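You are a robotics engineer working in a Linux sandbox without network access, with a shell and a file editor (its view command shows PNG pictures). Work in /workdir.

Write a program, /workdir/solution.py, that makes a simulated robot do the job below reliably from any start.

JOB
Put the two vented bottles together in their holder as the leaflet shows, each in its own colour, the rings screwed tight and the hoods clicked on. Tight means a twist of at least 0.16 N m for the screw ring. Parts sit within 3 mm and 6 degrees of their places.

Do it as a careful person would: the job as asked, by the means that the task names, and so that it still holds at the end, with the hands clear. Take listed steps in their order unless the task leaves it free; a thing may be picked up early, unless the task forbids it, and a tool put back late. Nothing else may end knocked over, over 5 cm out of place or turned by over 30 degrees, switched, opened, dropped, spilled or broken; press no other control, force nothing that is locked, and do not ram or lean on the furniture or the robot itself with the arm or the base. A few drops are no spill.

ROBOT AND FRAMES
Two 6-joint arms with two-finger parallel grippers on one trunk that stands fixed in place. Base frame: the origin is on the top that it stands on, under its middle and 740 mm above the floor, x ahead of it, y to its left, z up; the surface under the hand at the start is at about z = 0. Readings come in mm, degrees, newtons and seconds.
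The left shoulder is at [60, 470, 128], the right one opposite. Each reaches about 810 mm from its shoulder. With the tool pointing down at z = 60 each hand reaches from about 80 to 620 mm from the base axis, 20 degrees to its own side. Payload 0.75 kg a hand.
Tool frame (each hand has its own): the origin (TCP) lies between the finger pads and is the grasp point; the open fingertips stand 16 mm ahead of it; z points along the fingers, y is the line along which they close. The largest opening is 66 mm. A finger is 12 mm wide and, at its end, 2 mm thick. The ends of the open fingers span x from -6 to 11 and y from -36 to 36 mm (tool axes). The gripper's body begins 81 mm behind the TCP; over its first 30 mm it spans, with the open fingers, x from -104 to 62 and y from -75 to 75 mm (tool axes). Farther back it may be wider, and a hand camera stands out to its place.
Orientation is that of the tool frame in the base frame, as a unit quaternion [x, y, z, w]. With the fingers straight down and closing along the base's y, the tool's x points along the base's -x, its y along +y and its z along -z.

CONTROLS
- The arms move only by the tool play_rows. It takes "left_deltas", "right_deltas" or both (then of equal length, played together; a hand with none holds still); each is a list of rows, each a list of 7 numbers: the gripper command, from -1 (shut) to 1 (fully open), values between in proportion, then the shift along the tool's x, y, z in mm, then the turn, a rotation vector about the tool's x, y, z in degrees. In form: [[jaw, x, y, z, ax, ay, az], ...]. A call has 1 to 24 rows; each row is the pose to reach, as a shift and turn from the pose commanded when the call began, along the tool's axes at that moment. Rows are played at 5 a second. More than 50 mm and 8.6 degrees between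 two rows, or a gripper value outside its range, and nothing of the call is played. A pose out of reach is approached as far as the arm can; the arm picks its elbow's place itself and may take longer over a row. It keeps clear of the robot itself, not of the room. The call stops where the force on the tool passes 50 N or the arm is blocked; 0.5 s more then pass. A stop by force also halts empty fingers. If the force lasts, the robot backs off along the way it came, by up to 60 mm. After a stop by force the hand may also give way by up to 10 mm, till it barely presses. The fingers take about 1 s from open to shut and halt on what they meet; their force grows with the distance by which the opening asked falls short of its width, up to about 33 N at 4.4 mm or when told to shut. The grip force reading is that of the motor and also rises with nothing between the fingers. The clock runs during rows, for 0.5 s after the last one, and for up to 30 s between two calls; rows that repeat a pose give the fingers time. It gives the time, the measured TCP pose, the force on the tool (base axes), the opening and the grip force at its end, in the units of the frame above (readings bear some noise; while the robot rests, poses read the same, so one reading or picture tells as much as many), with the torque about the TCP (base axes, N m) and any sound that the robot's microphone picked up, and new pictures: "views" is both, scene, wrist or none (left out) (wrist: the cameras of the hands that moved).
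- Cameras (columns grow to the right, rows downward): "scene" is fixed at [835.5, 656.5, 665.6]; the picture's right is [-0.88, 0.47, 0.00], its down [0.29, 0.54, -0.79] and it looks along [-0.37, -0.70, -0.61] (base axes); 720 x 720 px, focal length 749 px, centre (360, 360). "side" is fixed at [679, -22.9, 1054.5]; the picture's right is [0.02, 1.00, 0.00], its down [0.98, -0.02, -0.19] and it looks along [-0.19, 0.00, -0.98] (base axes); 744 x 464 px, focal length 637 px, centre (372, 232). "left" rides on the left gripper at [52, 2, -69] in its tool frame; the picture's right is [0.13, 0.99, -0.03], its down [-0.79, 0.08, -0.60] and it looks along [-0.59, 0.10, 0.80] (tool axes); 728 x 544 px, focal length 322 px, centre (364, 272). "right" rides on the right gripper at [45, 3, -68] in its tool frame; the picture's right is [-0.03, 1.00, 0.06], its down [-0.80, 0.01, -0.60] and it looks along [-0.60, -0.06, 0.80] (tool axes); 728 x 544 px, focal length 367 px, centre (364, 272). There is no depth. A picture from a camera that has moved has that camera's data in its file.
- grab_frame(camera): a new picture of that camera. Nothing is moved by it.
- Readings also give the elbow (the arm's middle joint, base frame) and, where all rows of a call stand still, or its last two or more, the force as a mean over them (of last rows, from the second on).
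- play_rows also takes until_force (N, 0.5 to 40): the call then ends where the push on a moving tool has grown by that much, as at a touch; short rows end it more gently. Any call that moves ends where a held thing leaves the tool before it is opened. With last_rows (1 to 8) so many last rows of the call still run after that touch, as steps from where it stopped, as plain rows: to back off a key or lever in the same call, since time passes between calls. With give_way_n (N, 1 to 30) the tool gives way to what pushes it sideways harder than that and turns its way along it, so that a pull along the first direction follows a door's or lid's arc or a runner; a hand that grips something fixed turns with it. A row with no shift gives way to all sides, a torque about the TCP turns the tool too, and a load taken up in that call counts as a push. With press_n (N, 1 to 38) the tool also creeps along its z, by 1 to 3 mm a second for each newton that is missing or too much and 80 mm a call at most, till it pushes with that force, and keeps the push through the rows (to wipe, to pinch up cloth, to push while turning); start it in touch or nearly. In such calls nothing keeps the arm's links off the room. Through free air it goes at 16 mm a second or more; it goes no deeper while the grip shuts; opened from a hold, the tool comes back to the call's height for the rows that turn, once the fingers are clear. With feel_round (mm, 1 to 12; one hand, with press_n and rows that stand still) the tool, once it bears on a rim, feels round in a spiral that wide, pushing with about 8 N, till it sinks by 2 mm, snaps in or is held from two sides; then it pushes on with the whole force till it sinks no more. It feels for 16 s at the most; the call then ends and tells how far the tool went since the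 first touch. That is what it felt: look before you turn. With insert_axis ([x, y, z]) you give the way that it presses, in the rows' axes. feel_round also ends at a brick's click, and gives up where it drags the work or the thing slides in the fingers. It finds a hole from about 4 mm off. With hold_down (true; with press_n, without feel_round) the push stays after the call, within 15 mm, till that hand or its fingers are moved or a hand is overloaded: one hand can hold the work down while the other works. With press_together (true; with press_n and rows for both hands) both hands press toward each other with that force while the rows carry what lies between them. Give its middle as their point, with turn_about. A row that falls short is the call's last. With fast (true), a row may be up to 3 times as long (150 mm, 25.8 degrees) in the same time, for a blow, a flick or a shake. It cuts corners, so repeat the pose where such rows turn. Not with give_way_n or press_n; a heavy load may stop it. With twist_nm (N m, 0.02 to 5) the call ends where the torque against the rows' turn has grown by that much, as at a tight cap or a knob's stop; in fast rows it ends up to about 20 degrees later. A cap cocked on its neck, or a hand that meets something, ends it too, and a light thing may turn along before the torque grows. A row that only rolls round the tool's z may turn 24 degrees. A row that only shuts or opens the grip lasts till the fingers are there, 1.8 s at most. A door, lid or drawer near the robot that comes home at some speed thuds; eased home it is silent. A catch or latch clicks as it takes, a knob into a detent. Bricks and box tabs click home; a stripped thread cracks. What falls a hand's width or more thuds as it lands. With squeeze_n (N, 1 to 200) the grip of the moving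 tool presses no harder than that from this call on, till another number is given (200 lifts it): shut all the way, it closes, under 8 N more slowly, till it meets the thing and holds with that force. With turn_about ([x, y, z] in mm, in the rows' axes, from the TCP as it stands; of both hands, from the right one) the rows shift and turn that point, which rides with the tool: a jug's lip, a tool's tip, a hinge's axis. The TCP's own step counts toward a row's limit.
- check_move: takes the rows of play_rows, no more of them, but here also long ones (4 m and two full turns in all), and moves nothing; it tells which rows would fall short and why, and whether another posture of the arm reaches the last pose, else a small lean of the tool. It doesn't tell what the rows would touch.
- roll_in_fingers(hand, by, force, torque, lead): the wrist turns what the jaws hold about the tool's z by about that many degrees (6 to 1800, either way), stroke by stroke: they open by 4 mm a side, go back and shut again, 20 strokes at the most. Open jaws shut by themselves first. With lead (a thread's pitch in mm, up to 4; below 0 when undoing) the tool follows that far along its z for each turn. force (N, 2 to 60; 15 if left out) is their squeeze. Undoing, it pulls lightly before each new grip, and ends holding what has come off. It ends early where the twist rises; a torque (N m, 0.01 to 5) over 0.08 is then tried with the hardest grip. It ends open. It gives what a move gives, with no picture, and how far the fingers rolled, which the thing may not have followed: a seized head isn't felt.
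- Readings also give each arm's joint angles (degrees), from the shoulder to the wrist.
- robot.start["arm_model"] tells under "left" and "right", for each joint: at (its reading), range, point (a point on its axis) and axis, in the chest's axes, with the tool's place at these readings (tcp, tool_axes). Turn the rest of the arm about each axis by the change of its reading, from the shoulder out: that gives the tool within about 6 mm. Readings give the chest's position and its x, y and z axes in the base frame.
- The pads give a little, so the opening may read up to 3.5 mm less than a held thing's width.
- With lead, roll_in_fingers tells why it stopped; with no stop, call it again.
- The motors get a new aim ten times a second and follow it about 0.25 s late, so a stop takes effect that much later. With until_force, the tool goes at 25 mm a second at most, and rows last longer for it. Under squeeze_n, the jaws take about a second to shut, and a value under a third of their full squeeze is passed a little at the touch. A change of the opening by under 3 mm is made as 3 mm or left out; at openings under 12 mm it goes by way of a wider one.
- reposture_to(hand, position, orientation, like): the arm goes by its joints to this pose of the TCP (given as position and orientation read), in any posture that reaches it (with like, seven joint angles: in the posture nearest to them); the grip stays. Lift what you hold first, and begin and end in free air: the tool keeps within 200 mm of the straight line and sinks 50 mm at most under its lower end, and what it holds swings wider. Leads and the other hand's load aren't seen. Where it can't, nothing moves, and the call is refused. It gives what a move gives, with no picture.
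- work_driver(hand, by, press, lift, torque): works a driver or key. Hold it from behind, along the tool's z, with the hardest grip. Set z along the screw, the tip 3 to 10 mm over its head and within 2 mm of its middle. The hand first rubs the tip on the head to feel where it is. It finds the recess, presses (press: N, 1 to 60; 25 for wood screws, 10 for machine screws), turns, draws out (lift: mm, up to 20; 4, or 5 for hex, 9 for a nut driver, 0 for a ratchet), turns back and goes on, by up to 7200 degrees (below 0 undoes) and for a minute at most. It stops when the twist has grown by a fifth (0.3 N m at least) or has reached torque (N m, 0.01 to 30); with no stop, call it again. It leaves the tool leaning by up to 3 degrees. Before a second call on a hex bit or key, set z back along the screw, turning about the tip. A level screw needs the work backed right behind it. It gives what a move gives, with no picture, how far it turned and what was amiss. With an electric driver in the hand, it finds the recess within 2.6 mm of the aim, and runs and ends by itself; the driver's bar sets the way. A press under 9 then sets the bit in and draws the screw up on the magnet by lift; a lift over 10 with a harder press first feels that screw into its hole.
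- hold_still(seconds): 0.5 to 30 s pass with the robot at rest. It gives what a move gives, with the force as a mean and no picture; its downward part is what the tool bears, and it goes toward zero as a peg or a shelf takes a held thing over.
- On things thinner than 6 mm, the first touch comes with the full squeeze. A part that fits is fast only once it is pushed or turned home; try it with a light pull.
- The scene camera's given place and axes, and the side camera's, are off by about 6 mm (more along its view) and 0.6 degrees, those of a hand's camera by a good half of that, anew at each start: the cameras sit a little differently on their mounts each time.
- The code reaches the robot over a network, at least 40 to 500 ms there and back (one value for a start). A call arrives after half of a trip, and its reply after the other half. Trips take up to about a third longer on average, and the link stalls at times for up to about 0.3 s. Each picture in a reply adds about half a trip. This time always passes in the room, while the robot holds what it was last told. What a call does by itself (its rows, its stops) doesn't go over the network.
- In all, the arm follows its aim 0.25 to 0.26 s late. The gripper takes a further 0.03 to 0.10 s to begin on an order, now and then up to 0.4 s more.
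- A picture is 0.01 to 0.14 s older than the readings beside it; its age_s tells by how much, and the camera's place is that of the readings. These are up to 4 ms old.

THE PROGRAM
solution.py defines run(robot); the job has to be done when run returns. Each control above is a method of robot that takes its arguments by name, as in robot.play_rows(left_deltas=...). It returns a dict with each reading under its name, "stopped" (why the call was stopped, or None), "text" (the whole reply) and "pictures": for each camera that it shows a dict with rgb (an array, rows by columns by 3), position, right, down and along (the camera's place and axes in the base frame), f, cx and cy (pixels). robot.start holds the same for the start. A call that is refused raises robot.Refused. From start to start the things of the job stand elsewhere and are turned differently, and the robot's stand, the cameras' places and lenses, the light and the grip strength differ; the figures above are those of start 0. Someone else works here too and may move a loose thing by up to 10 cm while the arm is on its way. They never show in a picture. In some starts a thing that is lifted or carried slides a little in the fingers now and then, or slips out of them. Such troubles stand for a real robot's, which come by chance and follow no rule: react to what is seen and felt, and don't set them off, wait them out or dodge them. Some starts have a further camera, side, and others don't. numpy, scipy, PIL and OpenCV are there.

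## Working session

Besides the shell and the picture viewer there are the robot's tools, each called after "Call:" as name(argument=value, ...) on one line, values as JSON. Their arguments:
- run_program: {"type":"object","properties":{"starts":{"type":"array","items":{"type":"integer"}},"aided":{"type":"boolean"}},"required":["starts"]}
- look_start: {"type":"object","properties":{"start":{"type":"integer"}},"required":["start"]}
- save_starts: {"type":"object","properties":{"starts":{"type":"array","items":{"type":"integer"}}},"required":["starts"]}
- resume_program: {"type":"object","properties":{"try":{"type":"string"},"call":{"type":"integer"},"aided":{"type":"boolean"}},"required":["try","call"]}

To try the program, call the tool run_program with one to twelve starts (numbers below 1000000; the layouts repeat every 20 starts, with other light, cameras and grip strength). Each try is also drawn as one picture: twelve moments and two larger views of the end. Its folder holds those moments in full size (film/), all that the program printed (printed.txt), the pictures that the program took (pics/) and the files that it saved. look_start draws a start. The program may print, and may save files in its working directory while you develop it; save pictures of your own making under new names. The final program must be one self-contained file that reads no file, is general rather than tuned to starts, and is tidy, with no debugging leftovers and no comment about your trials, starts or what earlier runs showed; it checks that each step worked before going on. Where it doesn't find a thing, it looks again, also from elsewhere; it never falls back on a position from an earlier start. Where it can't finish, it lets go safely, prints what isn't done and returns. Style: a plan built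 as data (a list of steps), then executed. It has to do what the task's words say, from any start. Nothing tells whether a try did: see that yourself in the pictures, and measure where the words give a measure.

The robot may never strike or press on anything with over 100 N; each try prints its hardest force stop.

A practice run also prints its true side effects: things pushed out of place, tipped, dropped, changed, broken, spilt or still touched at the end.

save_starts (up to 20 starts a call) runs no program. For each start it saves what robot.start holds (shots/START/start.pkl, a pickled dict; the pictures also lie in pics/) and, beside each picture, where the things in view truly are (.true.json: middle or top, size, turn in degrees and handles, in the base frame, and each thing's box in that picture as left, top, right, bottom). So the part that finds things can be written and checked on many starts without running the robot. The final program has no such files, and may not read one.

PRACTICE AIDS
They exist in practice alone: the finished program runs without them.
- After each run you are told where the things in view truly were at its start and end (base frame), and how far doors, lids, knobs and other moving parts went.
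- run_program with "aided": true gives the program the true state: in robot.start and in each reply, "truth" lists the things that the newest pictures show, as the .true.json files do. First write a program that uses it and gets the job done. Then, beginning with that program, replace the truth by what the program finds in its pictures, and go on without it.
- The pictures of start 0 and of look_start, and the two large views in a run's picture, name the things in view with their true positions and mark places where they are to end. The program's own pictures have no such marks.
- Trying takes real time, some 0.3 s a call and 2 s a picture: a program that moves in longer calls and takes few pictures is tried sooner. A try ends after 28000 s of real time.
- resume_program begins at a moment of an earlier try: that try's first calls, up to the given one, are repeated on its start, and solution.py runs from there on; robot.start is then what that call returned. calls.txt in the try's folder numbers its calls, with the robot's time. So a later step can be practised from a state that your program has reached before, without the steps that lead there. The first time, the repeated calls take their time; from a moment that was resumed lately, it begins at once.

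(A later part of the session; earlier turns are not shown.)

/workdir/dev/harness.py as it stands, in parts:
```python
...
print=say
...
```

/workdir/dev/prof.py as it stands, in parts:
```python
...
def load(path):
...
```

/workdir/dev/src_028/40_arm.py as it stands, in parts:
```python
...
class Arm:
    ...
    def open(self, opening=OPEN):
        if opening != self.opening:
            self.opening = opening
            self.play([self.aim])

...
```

```bash
cd /workdir && cat src/80_job.py
```

```text
# ---------------------------------------------------------------- the job

ROUND = spin(Z, np.arange(0, 360, 15))


@dataclass
class Grip:
    """How a thing is held: the height of the pads on it, its width there, and the fingers' settings."""

    height: float
    width: float
    opening: float
    squeeze: float
    most_lean: float = 180
    lift: float = 20

    def tools(self, scale):
        """The tool poses in the thing's frame, one for each lean from its axis. From the side they reach deeper."""
        leans = np.arange(-self.most_lean, self.most_lean + 1, 10)
        pinches = Z * self.height * scale - 3 * np.outer(np.sin(np.radians(leans)) ** 3, X)
        return shift(pinches) @ spin(Y, leans) @ DOWN @ shift(-PINCH)


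@dataclass
class Seat:
    """Where a part goes, and how it gets there."""

    height: float  # of its foot over the bottle's
    entry: float  # how far above its place it has to be lined up
    clear: float  # how far above its place it can move sideways
    lip: float = 0  # the height on it of the edge that has to fit
    drop: float = -7  # how far above its place the hand aims at the lowest
    slack: float = 3  # how far above its place it may seem to sit


GRIPS = {BOTTLE: Grip(64, 53, OPEN, 20), VENT: Grip(83, 23, 33, 15, 80, lift=58), TEAT: Grip(12, 29, 58, 8, 80),
         RING: Grip(10.5, 52, OPEN, 25), HOOD: Grip(11.5, 49, OPEN, 15)}
WALL, WELL = Grip(22, 4, 22, 25, 30), Grip(23, 60, OPEN, 25, 70)  # for sliding the holder
STEM = Grip(48, 7.4, 30, 15)  # for turning a vent over
PRESS = Grip(48, 14, 14, 0, 20)  # the fingertips just over a hood
SEATS = {BOTTLE: Seat(0, 31, 44), VENT: Seat(27.5, 12, 84, 66.5), TEAT: Seat(101.5, 18, 30),
         RING: Seat(96.5, 14, 57), HOOD: Seat(107, 11, 47, drop=3, slack=7)}
THREAD = 5.5  # how far the ring goes down as it is screwed on
TIGHT = 0.16  # N m
REACH = 540  # how far from its shoulder an arm works at ease with the fingers straight down


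class Stack:
    """One well of the holder, with the parts that go there."""

    def __init__(self, world, sign, colour):
        self.world, self.sign = world, sign
        self.twists, self.clicked = [], False
        self.parts = {shape: max((part for part in world.parts if part.shape is shape),
                                 key=lambda part: (part.tint == colour, sign * part.middle[1]))
                      for shape in SEATS}

    @property
    def well(self):
        return np.array([self.sign * WELL_OFFSET, 0, WELL_FLOOR]) * self.world.scale

    @property
    def arm(self):
        return self.world.arm_near(apply(self.world.holder.pose, self.well))

    @property
    def seated(self):
        return [part for shape, part in self.parts.items() if self.has(shape)]

    @property
    def tight(self):
        """Whether the twist on the ring was read once well above what is asked, or often just above it."""
        return ramp(np.array(self.twists), TIGHT, 1.25 * TIGHT).sum() >= 1

    def base(self, shape):
        return self.world.holder if shape is BOTTLE else self.parts[BOTTLE]

    def seat(self, shape):
        height = SEATS[shape].height - THREAD * (shape is RING and bool(self.twists))
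        return self.base(shape).pose @ shift(self.well if shape is BOTTLE else Z * height * self.world.scale)

    def has(self, shape):
        return self.parts[shape].seen and self.parts[shape].parent is self.base(shape)

    def fits(self, part):
        """Whether a part is in its place, give or take what the cameras can't tell; if held, whether it will drop in."""
        seat, miss = SEATS[part.shape], inv(self.seat(part.shape)) @ part.pose
        lip = Z * seat.lip * part.scale
        x, y, z = apply(miss, lip) - lip
        return np.hypot(x, y) < 4 and -4 < z < seat.slack and tilt(miss) < (14 if part.parent in self.world.arms else 7)


class Job:
    """The things that the robot can do to the bottles."""

    def __init__(self, robot):
        self.world = World(robot)
        self.planner = Planner(self.world)
        self.stacks, self.reach = {}, REACH
        self.home = self.dropped = self.rearranged = None
        self.fumbled = self.inspected = False

    # ------------------------------------------------------------ looking

    def survey(self):
        """Looks round, finds all things and reads from the leaflet which colour goes where."""
        world, views = self.world, []
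        for arm in world.arms:
            arm.jump(lookout(arm, 0))
        for arm, index in itertools.product(world.arms, range(len(LOOKOUTS))):
            arm.follow(arm.route(arm.angles, lookout(arm, index)))
            views.append(View(arm, world.other(arm)))
        world.calibrate(views)
        for arm, tray in zip(world.arms, world.trays):
            views += self.planner.circle(arm, tray.pose[:3, 3]) if tray.seen else []
        world.discover(views)
        for thing in world.things:
            self.find(thing)
        colours = world.read_leaflet(views)
        if not colours:
            raise Trouble("the leaflet can't be read")
        self.stacks = {arm.side: Stack(world, arm.sign, colour) for arm, colour in zip(world.arms, colours)}
        self.home = world.holder.pose

    def find(self, thing):
        """Looks for a lost thing: round where it was, and then all over the table."""
        world = self.world
        places = list(grid((330, 560), (-480, -240, 0, 240, 480), [0]))
        if thing.parent:
            last = thing.middle * (1, 1, 0)
            places = [last, *sorted(places, key=lambda place: norm(place - last))]
        for place in places:
            if thing.seen:
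                return
            views = self.planner.circle(world.arm_near(place), place)
            for least, toppled in ((0.7, False), (0.55, True)) if views else ():
                world.search(views, [thing], least, toppled)
        if not thing.seen:
            raise Trouble(f"the {thing} is not to be found")

    def watch(self, thing, *arms):
        """Looks again, and makes sure that a thing is still about where it was."""
        world, before = self.world, thing.middle
        thing.shake()
        world.search(world.look(*arms), [thing if thing.parent is world.table else world.holder], 0.7)
        if not thing.known or norm(thing.middle - before) > 6:
            raise Trouble(f"the {thing} has moved")

    def inspect(self):
        """Checks what shows of the finished bottles, with the hands away from them."""
        self.find(self.world.holder)
        for stack in self.stacks.values():
            for shape in (BOTTLE, HOOD):
                self.withdraw()
                self.confirm(stack.parts[shape], stack)
        self.withdraw()
        self.inspected = True

    def confirm(self, part, stack):
        """Makes sure that a part sits in its place: from all sides, if the first looks leave doubt."""
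        world = self.world
        self.find(world.holder)
        lean = 0.7 if part.shape is BOTTLE else 3
        part.attach(stack.base(part.shape), stack.seat(part.shape), (2, 2, 2, lean, lean, 0.1))
        for _ in range(2):
            part.shake()
            world.look(*world.arms)
        if part.known and part.evidence.support > 0.45 and stack.fits(part):
            return
        self.find(world.holder)
        views = self.planner.circle(stack.arm, part.middle)
        part.attach(part.parent, stack.seat(part.shape), (4, 4, 4, 6, 6, 0.1))
        world.update(views, WIDE)
        part = stack.parts[BOTTLE] if stack.parts[BOTTLE].evidence.lacking else part
        if part.evidence.support < 0.4 or not stack.fits(part):
            world.lose(part, stack.seat(part.shape))
            world.search(views, [part], 0.55, toppled=True)
            raise Trouble(f"the {part} does not sit in its place")

    # ------------------------------------------------------------ taking and leaving

    def choose(self, part, grip, places, lift, ignore=()):
        """The arm and the tool pose with which a part is best taken to get to one of some places."""
        tools, ignore = grip.tools(part.scale)[:, None], [*self.world.arms, part, *ignore]
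        grasps = part.pose @ ROUND @ tools
        costs = np.array([self.planner.handling(arm, grasps, grip, grip.lift, ignore)
                          + self.planner.handling(arm, places @ tools, grip, lift, ignore).min(1, keepdims=True)
                          for arm in self.world.arms]) + 200 * abs(grasps[..., :3, 0] @ self.world.astride(part))
        side, *grasp = np.unravel_index(costs.argmin(), costs.shape)
        return (self.world.arms[side], grasps[tuple(grasp)]) if np.isfinite(costs.min()) else None

    def close_in(self, thing, grip, arm, tool):
        """Brings the fingers round a thing, guided by the camera."""
        local = inv(thing.pose) @ tool
        self.planner.park(self.world.other(arm))
        arm.open()
        self.planner.travel(arm, self.planner.aloft(arm, tool @ shift(-Z * STANDOFF)))
        self.watch(thing, arm)
        near = thing.pose @ shift(Z * 3) @ local @ shift(-Z * 24)
        if self.planner.clearances(arm, arm.nearest(near[None]), OPEN, [thing, self.world.leaflet]).min() < 8:
            arm.open(grip.opening)
        arm.move(near)
        self.watch(thing, arm)
        arm.open(grip.opening)
        arm.move(thing.pose @ local, pace=10)
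        arm.settle(thing.pose @ local, PINCH)

    def grasp(self, thing, grip, arm, tool):
        self.close_in(thing, grip, arm, tool)
        if abs(arm.shut(grip.squeeze) - grip.width * thing.scale) > 5:
            raise Trouble(f"the fingers missed the {thing}")

    def pick(self, part, grip, arm, tool):
        """Takes a part up. The pads centre it and square it up between them."""
        self.grasp(part, grip, arm, tool)
        held, inward = shift(Z * grip.height * part.scale), self.world.astride(part)
        (x, _, z), position = (inv(arm.pose) @ part.pose @ held)[:3, 2:].T
        local = shift(position * (1, 0, 1)) @ spin(Y, np.degrees(np.arctan2(x, z))) @ inv(held)
        part.attach(arm, arm.pose @ local, HELD)
        arm.held, self.dropped = part, None
        if inward.any():
            self.pry(arm, inward)
        arm.move(shift(Z * grip.lift) @ arm.pose, pace=10)

    def pry(self, arm, inward):
        """Levers the held part off a tray's rim, but leaves it there if it is stuck fast."""
        part, at, axis = arm.held, arm.held.pose, np.cross(Z, inward)
        edge = shift(at[:3, 3] + inward * part.shape.radius * part.scale)
        arm.move(edge @ spin(axis, 10) @ inv(edge) @ arm.pose, free=False)
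        if axis @ arm.reading("ft_torque") < -0.5:
            self.world.lay(part, at)
            self.let_go(arm, OPEN)
            raise Trouble(f"the {part} is stuck fast on the tray's rim")

    def let_go(self, arm, opening):
        arm.held, back = None, arm.pose @ shift(-Z * STANDOFF)
        arm.relax()
        arm.open(opening)
        arm.move(arm.tool_at(self.planner.aloft(arm, back)), pace=12)

    def spots(self, part, between=False):
        """Poses in which to leave a part, for each tilt from the best on.

        They are on the roomiest spot of each tray, or else before the holder, where both arms reach.
        """
        world = self.world
        others = cKDTree(np.concatenate([thing.points(thing.pose)[:, :2] for thing in world.in_sight if thing is not part]))
        floor = grid(np.arange(-80, 81, 10), np.arange(-45, 46, 10), [TRAY_FLOOR]) * part.scale
        middle = grid([world.holder.middle[0] + 105], (-20, 0, 20), [world.table.height])
        areas = [middle] if between else [apply(tray.pose, floor) for tray in world.trays]
        spots = [points[others.query(points[:, :2])[0].argmax()] for points in areas]
        return [np.concatenate([shift(spot) @ ROUND @ part.shape.resting(rest, part.scale) @ spin(Z, turn)
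                                for spot in spots for turn in (0, 180)])
                for rest in ((76, 45, 20) if part.shape is VENT else (0, 35, 90))]

    def set_down(self, arm, grip, between=False):
        """Leaves the held part on a free spot."""
        part = arm.held
        for spots in self.spots(part, between):
            costs = self.planner.handling(arm, spots @ inv(part.local), grip, 20, [part])
            if np.isfinite(costs.min()):
                break
        tool = spots[cheapest(costs, f"set the {part} down")] @ inv(part.local)
        self.planner.travel(arm, arm.nearest(shift(Z * 20) @ tool))
        arm.move(tool, pace=5, free=False)
        self.world.lose(part, part.pose)
        self.let_go(arm, grip.opening)

    def rearrange(self, part):
        """Takes a part anyhow, and sets it down so that it is easier to take: first on a tray, then between the arms."""
        grip = STEM if part.shape is VENT and tilt(part.pose) > 20 else GRIPS[part.shape]
        between = abs(part.middle[1]) > 90 and (tilt(part.pose) < 20 or part is self.rearranged)
        self.rearranged = None if between else part
        for spots in self.spots(part, between):
            if choice := self.choose(part, grip, spots, 20):
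                self.pick(part, grip, *choice)
                return self.set_down(part.parent, grip, between)
        raise Trouble(f"no posture to take the {part}")

    # ------------------------------------------------------------ putting together

    def fit(self, side, shape):
        """Puts a part in its place, and checks that it sits there. After two failures it is taken up anew."""
        world, stack = self.world, self.stacks[side]
        part, grip, self.inspected = stack.parts[shape], GRIPS[shape], False
        if self.fumbled:
            self.withdraw()
        self.fumbled = part.parent in world.arms
        self.find(world.holder)
        if not part.seen and norm((part.middle - stack.seat(shape)[:3, 3])[:2]) < 45:
            world.lose(part, stack.seat(shape))
        self.find(part)
        if part.parent is world.table and (part is self.dropped or not stack.fits(part)):
            choice = self.choose(part, grip, stack.seat(shape) @ ROUND, SEATS[shape].clear, stack.seated)
            if not choice:
                return self.rearrange(part)
            self.pick(part, grip, *choice)
            stack.twists = [] if shape is RING else stack.twists
        if (arm := part.parent) in world.arms:
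            self.put(arm, stack)
            world.lay(part, part.pose)
            self.let_go(arm, grip.opening)
        if shape in (TEAT, RING):
            stack.parts[VENT if shape is TEAT else TEAT].covered = True
        self.confirm(part, stack)

    def put(self, arm, stack):
        """Carries the held part over its seat, lines it up by the cameras and lowers it in."""
        world, part = self.world, arm.held
        seat, lip = SEATS[part.shape], Z * SEATS[part.shape].lip * part.scale
        world.look(arm)
        tools = stack.seat(part.shape) @ ROUND @ inv(part.local)
        costs = self.planner.handling(arm, tools, GRIPS[part.shape], seat.clear, [part, *stack.seated])
        turn = ROUND[cheapest(costs, f"seat the {part}")]

        def over(height):
            return stack.seat(part.shape) @ shift(Z * height * part.scale) @ turn @ inv(part.local)

        def look():
            for thing in stack.seated[-1:]:
                thing.shake()
            self.watch(world.holder, *world.arms)

        self.planner.travel(arm, arm.nearest(over(seat.clear)))
        for stops in ((seat.clear, seat.entry), (seat.entry,)):
            for height in stops:
                arm.move(over(height), pace=12, free=len(stops) > 1)
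                look()
                arm.settle(over(height), apply(part.local, lip))
            for height in np.maximum((seat.entry - 15, -3, -7), seat.drop):
                if (inv(stack.seat(part.shape)) @ part.pose)[2, 3] > 1:
                    arm.inch(over(height), apply(part.local, lip), free=False)
            look()
            if stack.fits(part):
                return
        raise Trouble(f"the {part} does not go in")

    def tighten(self, side):
        """Screws a ring down till the twist shows that it is tight.

        Pressed into its well, the bottle turns along only at a twist that grows with the pressure.
        """
        world, stack = self.world, self.stacks[side]
        arm, ring, grip = stack.arm, stack.parts[RING], GRIPS[RING]

        def around(roll):
            centre = apply(ring.pose, Z * (grip.height * ring.scale + PINCH[2] - 1))
            return pointing(centre, bearing(centre - arm.chain.shoulder), 0, roll + arm.offsets[5])

        def twist():
            return np.mean([arm.roll(13) for _ in range(3)])

        self.find(world.holder)
        self.close_in(ring, grip, arm, around(-160))
        drag = np.mean([twist(), twist()])
        for stroke in range(5):
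            arm.roll(-160 - arm.angles[5])
            self.watch(ring, arm)
            arm.settle(around(-160), PINCH)
            at = arm.pose
            arm.shut(200)
            arm.push(at, 20)
            arm.roll(170 if stroke > 1 else 300)
            for force in (20, 31, 41, 44) if stroke > 1 else ():
                arm.push(at, force)
                stack.twists.append(twist() - drag)
                if stack.twists[-1] > 1.5 * TIGHT:
                    break
            arm.relax()
            ring.attach(ring.parent, shift(Z * (arm.pose[2, 3] - at[2, 3])) @ ring.pose, (0.5, 0.5, 1.5, 1, 1, 0.1))
            arm.open()
            arm.move(shift(-Z * 4) @ arm.pose, pace=4, free=False)  # strips off a ring that clings to a finger
            ring.shake(3)
            world.look(arm)
            arm.settle(around(arm.angles[5]), PINCH)
            if stack.tight:
                break
        self.let_go(arm, OPEN)
        self.confirm(ring, stack)

    def click(self, side):
        """Presses a hood down with the fingertips, harder and harder, until it is heard to snap on."""
        world, stack = self.world, self.stacks[side]
        arm, hood = stack.arm, stack.parts[HOOD]

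        def snapped():
            return any("snap" in hand.heard for hand in world.arms)

        if not snapped():
            self.find(world.holder)
            tools = hood.pose @ ROUND @ PRESS.tools(hood.scale)[:, None]
            costs = self.planner.awkwardness(arm, approach(tools, PRESS), [*world.arms, *stack.seated])
            self.close_in(hood, PRESS, arm, tools[cheapest(costs, f"press the {hood}")])
            at = arm.pose
            arm.move(shift(-Z * 5) @ at, pace=3, free=False)
            for force in (10, 18, 26, 34, 42):
                if not snapped():
                    arm.push(at, force)
            self.let_go(arm, PRESS.opening + 6)
            arm.open()
        stack.clicked = snapped()
        world.left.heard = world.right.heard = ""
        if not stack.clicked:
            self.confirm(hood, stack)

    # ------------------------------------------------------------ moving the holder

    def stretch(self, at):
        """How far an arm has to reach for the rings with the holder at a pose; more, if the leaflet is in its way."""

        def reach(arm, ring):
            way = ring - arm.chain.shoulder
            room = self.planner.elbow_room(arm, pointing(ring, bearing(way)))
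            return np.maximum(norm(way[..., :2], axis=-1), REACH + 26 - 3 * room)

        rings = [apply(at, stack.well + Z * 115) for stack in self.stacks.values()]
        return np.min([[reach(arm, ring) for ring in rings] for arm in self.world.arms], 0).max(0)

    def within_reach(self):
        return self.stretch(self.world.holder.pose) < self.reach or all(stack.tight for stack in self.stacks.values())

    def at_home(self):
        off = gap(self.home, self.world.holder.pose)
        return norm(off[:2]) < 40 and abs(off[5]) < 22

    def berth(self):
        """The best place to work on the holder that it can be slid to."""
        world, now = self.world, self.world.holder.pose
        x, y, yaw = grid(np.arange(330, 470, 6), np.arange(-120, 121, 8), np.arange(74, 107, 4)).T
        ways = np.c_[x - now[0, 3], y - now[1, 3], np.zeros((len(x), 3)), yaw - bearing(now[:3, 0])]
        plate = grid(np.linspace(-105, 105, 13), np.linspace(-48, 48, 6), [2]) * world.scale
        loose = [thing for thing in world.in_sight if thing.parent is world.table and thing is not world.holder]
        room = np.array([[thing.distance(points).min(-1) for thing in loose]
                         for share in np.linspace(0, 1, 7) for points in [apply(nudged(now, ways * share), plate)]])
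        stretch = np.concatenate([self.stretch(some) for some in np.array_split(nudged(now, ways), 20)])
        cost = (stretch + 0.2 * abs(y).clip(30) + 0.15 * norm(ways * (1, 1, 0, 0, 0, 4), axis=1)
                + ((14 - room[-1]).clip(0) + np.where(room.min(0) > np.minimum(room[0] - 1, 6), 0, np.inf)).sum(0))
        return nudged(now, ways[cheapest(cost, "slide the holder")])

    def slide(self, homeward):
        """Slides the holder by the wall of an empty well, or else by a full well from the side."""
        world, holder = self.world, self.world.holder
        self.withdraw()
        self.find(holder)
        goal = self.home if homeward else self.berth()
        empty = [stack for stack in self.stacks.values() if not stack.has(BOTTLE)]
        grip, radii = (WALL, (-WELL_WALL, WELL_WALL)) if empty else (WELL, (0,))
        holds = [shift(stack.well * X) @ ROUND @ shift(Y * radius * world.scale)
                 for stack in empty or self.stacks.values() for radius in radii]
        grasps = (np.array(holds)[:, :, None] @ grip.tools(world.scale)).reshape(-1, 4, 4)
        costs = [0.5 * norm(apply(grasps, PINCH)[:, :2], axis=1) + self.planner.sliding(arm, grasps, grip, goal)
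                 for arm in world.arms]
        side, grasp = cheapest(costs, "slide the holder")
        arm, self.inspected = world.arms[side], False
        self.grasp(holder, grip, arm, holder.pose @ grasps[grasp])
        local = inv(holder.pose) @ arm.pose
        arm.move(shift(Z) @ goal @ local, pace=8, free=False)
        world.lay(holder, arm.pose @ inv(local))
        self.reach = self.reach if homeward else max(self.reach, self.stretch(goal)) + 6
        self.let_go(arm, grip.opening)
        self.withdraw()
        holder.seen = False
        world.search(world.look(*world.arms), [holder], 0.75)
        self.find(holder)

    # ------------------------------------------------------------ getting clear

    def recover(self):
        """Brings both hands into free air after some trouble, and notes what they have lost."""
        for arm in self.world.arms:
            part = arm.held
            if part and arm.lost_hold():
                self.world.lose(part, part.pose)
                arm.held, self.dropped = None, part
            arm.relax()
            if not arm.held:
                arm.open(min(arm.reading("width") + 18, OPEN))
            if arm.pose[2, 3] < 190:
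                arm.move(arm.tool_at(self.planner.aloft(arm, shift(Z * (200 - arm.pose[2, 3])) @ arm.pose)), free=False)
            if not arm.aim_known:
                arm.jump(arm.angles)

    def withdraw(self):
        """Leaves whatever is still held on a tray, and takes both hands out of the way."""
        for arm in self.world.arms:
            if arm.held:
                self.set_down(arm, GRIPS[arm.held.shape])
            self.planner.park(arm)
            arm.open()
```

```bash
cd /workdir && cat src/90_plan.py src/70_planner.py; ls runs/031_start99 runs/031_start99/dbg | head -40; cat dev/leaf3.py
```

```text
# ---------------------------------------------------------------- the plan

@dataclass
class Step:
    """What is to be done, how it is done, and how to tell that it is."""

    text: str
    act: Callable
    done: Callable
    tries: int = 8


def plan(job):
    """The steps, in the leaflet's order."""

    def seated(side, shape):
        return job.stacks[side].has(shape)

    def tight(side):
        return job.stacks[side].tight

    def clicked(side):
        return job.stacks[side].clicked

    steps = [Step("find the parts and read the leaflet", job.survey, lambda: job.stacks, tries=2),
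             Step("bring the holder within reach", partial(job.slide, homeward=False), job.within_reach)]
    for shape, side in itertools.product(SEATS, ("right", "left")):
        steps.append(Step(f"fit the {side} {shape.name}", partial(job.fit, side, shape), partial(seated, side, shape)))
        if shape is RING:
            steps.append(Step(f"screw the {side} ring tight", partial(job.tighten, side), partial(tight, side)))
        if shape is HOOD:
            steps.append(Step(f"click the {side} hood on", partial(job.click, side), partial(clicked, side)))
    return steps + [Step("slide the holder back", partial(job.slide, homeward=True), job.at_home),
                    Step("check the bottles with the hands clear", job.inspect, lambda: job.inspected)]


def attempt(robot, act):
    """Does something, and tells whether that went without trouble."""
    try:
        act()
    except (Trouble, robot.Refused) as trouble:
        print("Trouble:", trouble)
        return False
    return True


def execute(robot, job, steps):
    """Always goes on with the first step that isn't done, as long as it has tries left."""
    while (step := next((step for step in steps if not step.done()), None)) and step.tries:
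        step.tries -= 1
        if not attempt(robot, step.act):
            any(attempt(robot, job.recover) for _ in range(3))
    if step:
        attempt(robot, job.withdraw)
        print("Not done:", "; ".join(step.text for step in steps if not (job.stacks and step.done())))
    else:
        print("Both bottles are put together in the holder.")


def run(robot):
    job = Job(robot)
    execute(robot, job, plan(job))
# ---------------------------------------------------------------- moving about

STANDOFF = 65.0  # how far back along the fingers an approach begins
# Where the left hand looks round from: x, y, z, heading, lean and roll. The right one mirrors them.
LOOKOUTS = ((350, 310, 290, 0, -10, 0), (400, 290, 260, 0, 0, 40), (440, 200, 260, 0, 0, 85),
            (520, 170, 250, -33, 25, 102), (600, 300, 250, -17, 35, 148), (500, 400, 220, 90, 15, 205),
            (430, 290, 270, 0, 0, 165), (400, 330, 250, 0, 0, 85))


def lookout(arm, index):
    x, y, z, toward, lean, roll = LOOKOUTS[index]
    return arm.chain.solve(pointing((x, y * arm.sign, z), toward * arm.sign, lean, roll * arm.sign))


def approach(tools, grip):
    """The tool poses and openings on the way to a grip."""
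    stops = (0, grip.opening), (STANDOFF / 2, grip.opening), (STANDOFF, OPEN)
    return [(tools @ shift(-Z * back), opening) for back, opening in stops]


def cheapest(costs, what):
    if not np.isfinite(np.min(costs)):
        raise Trouble(f"no posture to {what}")
    return np.unravel_index(np.argmin(costs), np.shape(costs))


class Planner:
    """Chooses postures and ways that keep the arms clear of everything that is known."""

    DRIFT = (0.03, 0.03, 0.04, 0.08, 0.08, 0.08, 0.3, 0.3, 0.3)  # what a journey adds to an arm's errors

    def __init__(self, world):
        self.world = world

    def clearances(self, arm, angles, opening, ignore=()):
        """For each obstacle and each posture, how near the arm and its load come."""
        world, other = self.world, self.world.other(arm)
        centres, radii = arm.body(angles, opening)
        if arm.held and arm.held not in ignore:
            load = arm.held.points(arm.tool_at(angles) @ arm.held.local)[:, ::5]
            centres, radii = np.concatenate([centres, load], 1), np.pad(radii, (0, load.shape[1]))
        ground = np.where(radii > 0, 1, 3)  # the fingers may come nearer to what things stand on
        rooms = [(centres[..., 2] - world.table.height - radii) * ground]
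        rooms += [(thing.distance(centres) - radii) * (ground if thing.shape in (TRAY, HOLDER) else 1)
                  for thing in world.things if thing.known and thing not in (arm.held, *ignore)]
        if other not in ignore:
            balls, sizes = other.body(other.angles, OPEN)
            apart, nearest = cKDTree(balls).query(centres)
            rooms.append(apart - sizes[nearest] - radii - 15)
        return np.min(rooms, -1)

    def elbow_room(self, arm, tools):
        """How near the arm comes to the leaflet at each tool pose, if that is at all near."""
        centres, radii = arm.body(arm.nearest(tools), OPEN)
        return (self.world.leaflet.distance(centres) - radii).min(-1).clip(max=12)

    def aloft(self, arm, tool):
        """The posture for a tool pose in free air. It leans outward if that keeps the elbow off the leaflet."""
        outward = np.r_[0, 0, 0, unit(np.cross(tool[:3, 3] - arm.chain.shoulder, Z))]
        tools = nudged(tool, np.outer((0, 4, 8, 12, 16), outward))
        return arm.nearest(tools[self.elbow_room(arm, tools).argmax() if self.world.leaflet.known else 0])

    def awkwardness(self, arm, stops, ignore=()):
        """How awkward it is to pass some (tool poses, opening) in turn; infinite where it can't be done."""
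        angles = np.array([arm.angles_for(tools) for tools, _ in stops])
        play = np.minimum(angles - arm.low, arm.high - angles).min(0)
        able = (play.min(-1) > 0.1) & (np.ptp(angles, axis=0).max(-1) < 50)
        cost = np.full(able.shape, np.inf)
        if able.any():
            angles = angles[:, able]
            room = np.min([self.clearances(arm, a, stop[1], ignore) for a, stop in zip(angles, stops)], 0)
            cost[able] = (np.where(room > 2, 150 / room.clip(2, 30) - 5, np.inf).sum(0)
                          + (100 / play[able] + 100 * ramp(play[able], 10, 4)).sum(1)
                          + 0.3 * (180 - tilt(stops[0][0][able])) + 0.02 * abs(angles[0, :, 3::2]).sum(1))
        return cost

    def handling(self, arm, tools, grip, lift, ignore):
        """How awkward it is to take or leave something at these tool poses."""
        width = grip.width * self.world.scale
        closing = [(tools, opening) for opening in np.arange(width, grip.opening - 4, 8)]
        return self.awkwardness(arm, [*approach(tools, grip), *closing, (shift(Z * lift) @ tools, width)], ignore)

    def sliding(self, arm, grasps, grip, goal):
        """How awkward it is to slide the holder to a pose, with the tool at these poses on it."""
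        world = self.world
        ignore, load = [*world.arms, world.holder], [part for part in world.parts if part.parent is not world.table]
        return (self.awkwardness(arm, approach(world.holder.pose @ grasps, grip), ignore)
                + self.awkwardness(arm, approach(goal @ grasps, grip), ignore + load))

    def travel(self, arm, goal):
        """Goes to a posture: straight up as little as it takes, across by the joints and straight down."""
        ways = []
        for heights in sorted(itertools.product((0, 50, 110, 180), repeat=2), key=sum):
            up, down = (arm.rise(angles, height) for angles, height in zip((arm.angles, goal), heights))
            path = np.r_[up, arm.route(up[-1], down[-1]), down[-2::-1]]
            room = self.clearances(arm, path, arm.reading("width")).min(0)
            gone = np.r_[0, np.cumsum(norm(np.diff(arm.tool_at(path)[:, :3, 3], axis=0), axis=1))]
            need = np.minimum(room[0] + 0.15 * (gone - 30).clip(0), room[-1] + 0.15 * (gone[-1] - gone - 30).clip(0))
            if room.min() > min(room[0], room[-1], 6) - 2 and smooth(path):
                ways.append(((np.minimum(need, 25) - room).max(), path[1:]))
                if ways[-1][0] < 2:
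                    break
        if not ways:
            raise Trouble(f"no clear way for the {arm.side} arm")
        arm.follow(min(ways, key=lambda way: way[0])[1])
        self.world.belief.loosen(arm.block[:9], self.DRIFT)

    def park(self, arm):
        """Takes an arm to where it is out of the way and sees the holder."""
        if abs(arm.angles - lookout(arm, -1)).max() > 3:
            self.travel(arm, lookout(arm, -1))
        if not arm.aim_known:
            arm.jump(lookout(arm, -1))

    def circle(self, arm, point, rolls=(-110, 0, 110)):
        """Looks down at a point from several sides. Returns the views."""
        self.park(self.world.other(arm))
        aside, lean, roll = grid((-40, 0, 40), (0, 15, 30, 45, 60), np.arange(-160, 161, 20)).T
        tools = pointing(point, bearing(point - arm.chain.shoulder) + aside, lean, roll + aside) @ shift((30, 0, -230))
        cost, views = self.awkwardness(arm, [(tools, OPEN)]), []
        for wanted in rolls if np.isfinite(cost.min()) else ():
            self.travel(arm, arm.angles_for(tools[np.argmin(cost + 0.3 * abs(roll - wanted))]))
            if not arm.held:
                arm.open()
            views += self.world.look(arm)
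        return views


runs/031_start99:
calls.txt
dbg
film
film.png
my.txt
pics
plays.pkl
printed.txt
replies.pkl
solution.py

runs/031_start99/dbg:
job0000.pkl
job0151.pkl
look0034.jpg
look0034.pkl
look0037.jpg
look0037.pkl
look0040.jpg
look0040.pkl
look0043.jpg
look0043.pkl
look0046.jpg
look0046.pkl
look0049.jpg
look0049.pkl
look0052.jpg
look0052.pkl
look0056.jpg
look0056.pkl
look0059.jpg
look0059.pkl
look0062.jpg
look0062.pkl
look0066.jpg
look0066.pkl
look0069.jpg
look0069.pkl
look0072.jpg
import sys
from load import *
for run in sys.argv[1:]:
    w,views,T=moment(run,1); t0=time.time(); t=next(t for t in T if t['name']=='leaflet'); M=[]; old=World.trial
    def trial(s,vs,x,at):
        r=old(s,vs,x,at)
        if x is s.leaflet: M.append('%.2f%s'%(r[0],((vs[0].camera@r[1])[:2,3]-t['centre'][:2]).round().astype(int)))
        return r
    World.trial=trial; w.calibrate(views); World.trial=old
    print(run,'%.0fs'%(time.time()-t0),*M,'->',w.leaflet.seen and ((w.leaflet.pose[:2,3]-t['centre'][:2]).round(),w.read_leaflet(views)),(100*w.left.white).round(),(100*w.right.white).round(),flush=True)
sheet([overlay(w,views[i],.7) for i in (2,6,7,10,14,15)],3)
```

```bash
cd /workdir && cat dev/load.py; cd dev && python3 leaf3.py 031_start99; cd ..; python3 - <<'E'
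import pickle
r=pickle.load(open('runs/031_start99/replies.pkl','rb'))
print(type(r), len(r))
E
grep -n "" runs/031_start99/my.txt | sed -n 60,140p | cut -c1-200 | grep -v "look r$" | head -50
```

```text
import glob,os
os.environ['OPENBLAS_NUM_THREADS']='1'
for f in sorted(glob.glob('/workdir/src/*.py'))+['/workdir/dev/common.py']: exec(compile(open(f).read(),f,'exec'))
def sheet(ims,cols,name='v/a.png'):
    ims=list(ims); ims+=[ims[0]*0]*(-len(ims)%cols); cv2.imwrite('/workdir/'+name,np.vstack([np.hstack(ims[i:i+cols]) for i in range(0,len(ims),cols)]))
def moment(run,call):
    "world before the look that ended at this call, its views, and the truth"
    w,views,T=undump(min(glob.glob(f'/workdir/runs/{run}/dbg/look*.pkl'),key=lambda f:abs(int(f[-8:-4])-call)))
    for v in views: v.develop()
    return w,views,T
031_start99 39s 0.87[3 1] 0.79[3 0] 0.21[-8  0] 0.58[ 4 21] -> (array([5.0, 0.0]), ['orange', 'teal']) [102.0 101.0  97.0] [106.0  98.0  96.0]
<class 'list'> 302
61:91     trial tray 0.36 [ 516.0 -326.0    5.0] t1 3
62:91     trial tray 0.36 [ 517.0 -323.0   -2.0] t0 3
63:91     trial tray 0.36 [ 516.0 -326.0    5.0] t1 3
64:91     trial tray 0.36 [ 517.0 -323.0   -2.0] t0 3
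65:95   look r LOST tea 1.0/0.03 [-9.3,-19.0,3.2 t0/0] lea 0.1/0.00 [-19.0,-12.3,2.5 t0/0] LOST rin 1.0/0.02 [-6.2,-21.9,2.1 t0/0]
68:105   look r lea 0.4/0.00 [-19.0,-12.3,2.5 t0/0]
69:108   look r lea 0.2/0.06 [-23.8,-12.0,3.4 t0/0]
70:111   look r lea 0.3/0.00 [-23.8,-12.0,3.4 t0/0] ven 0.1/0.00 [-4.1,-27.9,1.9 t88/87]
71:116   look l ven 1.0/0.77 [-4.1,-27.9,1.8 t88/87]
72:119   look l ven 1.0/0.87 [-4.1,-27.9,1.8 t88/87]
73:122   look l ven 1.0/0.86 [-4.0,-28.0,1.8 t88/87]
74:122     trial tray 0.88 [421.0 198.0  -4.0] t0 3
75:122     trial tray 0.89 [421.0 198.0  -4.0] t0 3
76:122     trial tray 0.88 [421.0 198.0  -4.0] t0 3
77:122     trial tray 0.89 [421.0 198.0  -4.0] t0 3
78:125   look l
79:128   look l ven 0.5/0.99 [-4.0,-28.0,1.7 t88/87] lea 0.2/0.97 [-23.8,-12.0,3.3 t0/0]
80:131   look l lea 0.4/0.84 [-23.8,-11.9,3.3 t0/0]
81:131     trial tray 0.89 [421.0 198.0  -3.0] t0 3
82:131     trial tray 0.89 [421.0 198.0  -3.0] t0 3
83:131     trial tray 0.45 [417.0  75.0  -2.0] t0 3
84:131     trial tray 0.89 [421.0 198.0  -3.0] t0 3
85:131     trial tray 0.89 [421.0 198.0  -3.0] t0 3
86:131     trial tray 0.89 [421.0 198.0  -3.0] t0 3
87:131     trial tray 0.45 [417.0  75.0  -2.0] t0 3
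88:131     trial tray 0.89 [421.0 198.0  -3.0] t0 3
89:135   look l
90:138   look l ven 1.0/0.89 [-3.8,-28.0,1.7 t88/87]
91:141   look l ven 1.0/0.83 [-3.8,-28.0,1.7 t88/87]
92:141     trial tray 0.61 [422.0 198.0  -4.0] t0 3
93:141     trial tray 0.63 [422.0 198.0  -4.0] t0 3
94:141     trial tray 0.64 [422.0 198.0  -4.0] t0 3
95:141     trial tray 0.61 [422.0 198.0  -4.0] t0 3
96:141     trial tray 0.63 [422.0 198.0  -4.0] t0 3
97:141     trial tray 0.64 [422.0 198.0  -4.0] t0 3
98:145   look l
99:148   look l
100:151   look l
101:151     trial tray 0.68 [421.0 195.0  -3.0] t0 3
102:151     trial tray 0.67 [423.0 194.0  -5.0] t0 3
103:151     trial tray 0.64 [422.0 195.0  -3.0] t0 3
104:151     trial tray 0.73 [421.0 194.0  -3.0] t0 3
105:151     trial tray 0.67 [423.0 194.0  -5.0] t0 3
106:151     trial tray 0.38 [426.0 195.0  -4.0] t0 3
107:151 Trouble: the tray is not to be found
108:151 == find the parts and read the leaflet t=501 wall=1070
109:185     trial tray 0.82 [420.0 199.0  -3.0] t0 1
110:185     trial tray 0.85 [420.0 199.0  -3.0] t0 1
111:185     trial tray 0.84 [420.0 199.0  -3.0] t0 1
112:185     trial holder 0.93 [224.0 -17.0  -3.0] t0 1
```

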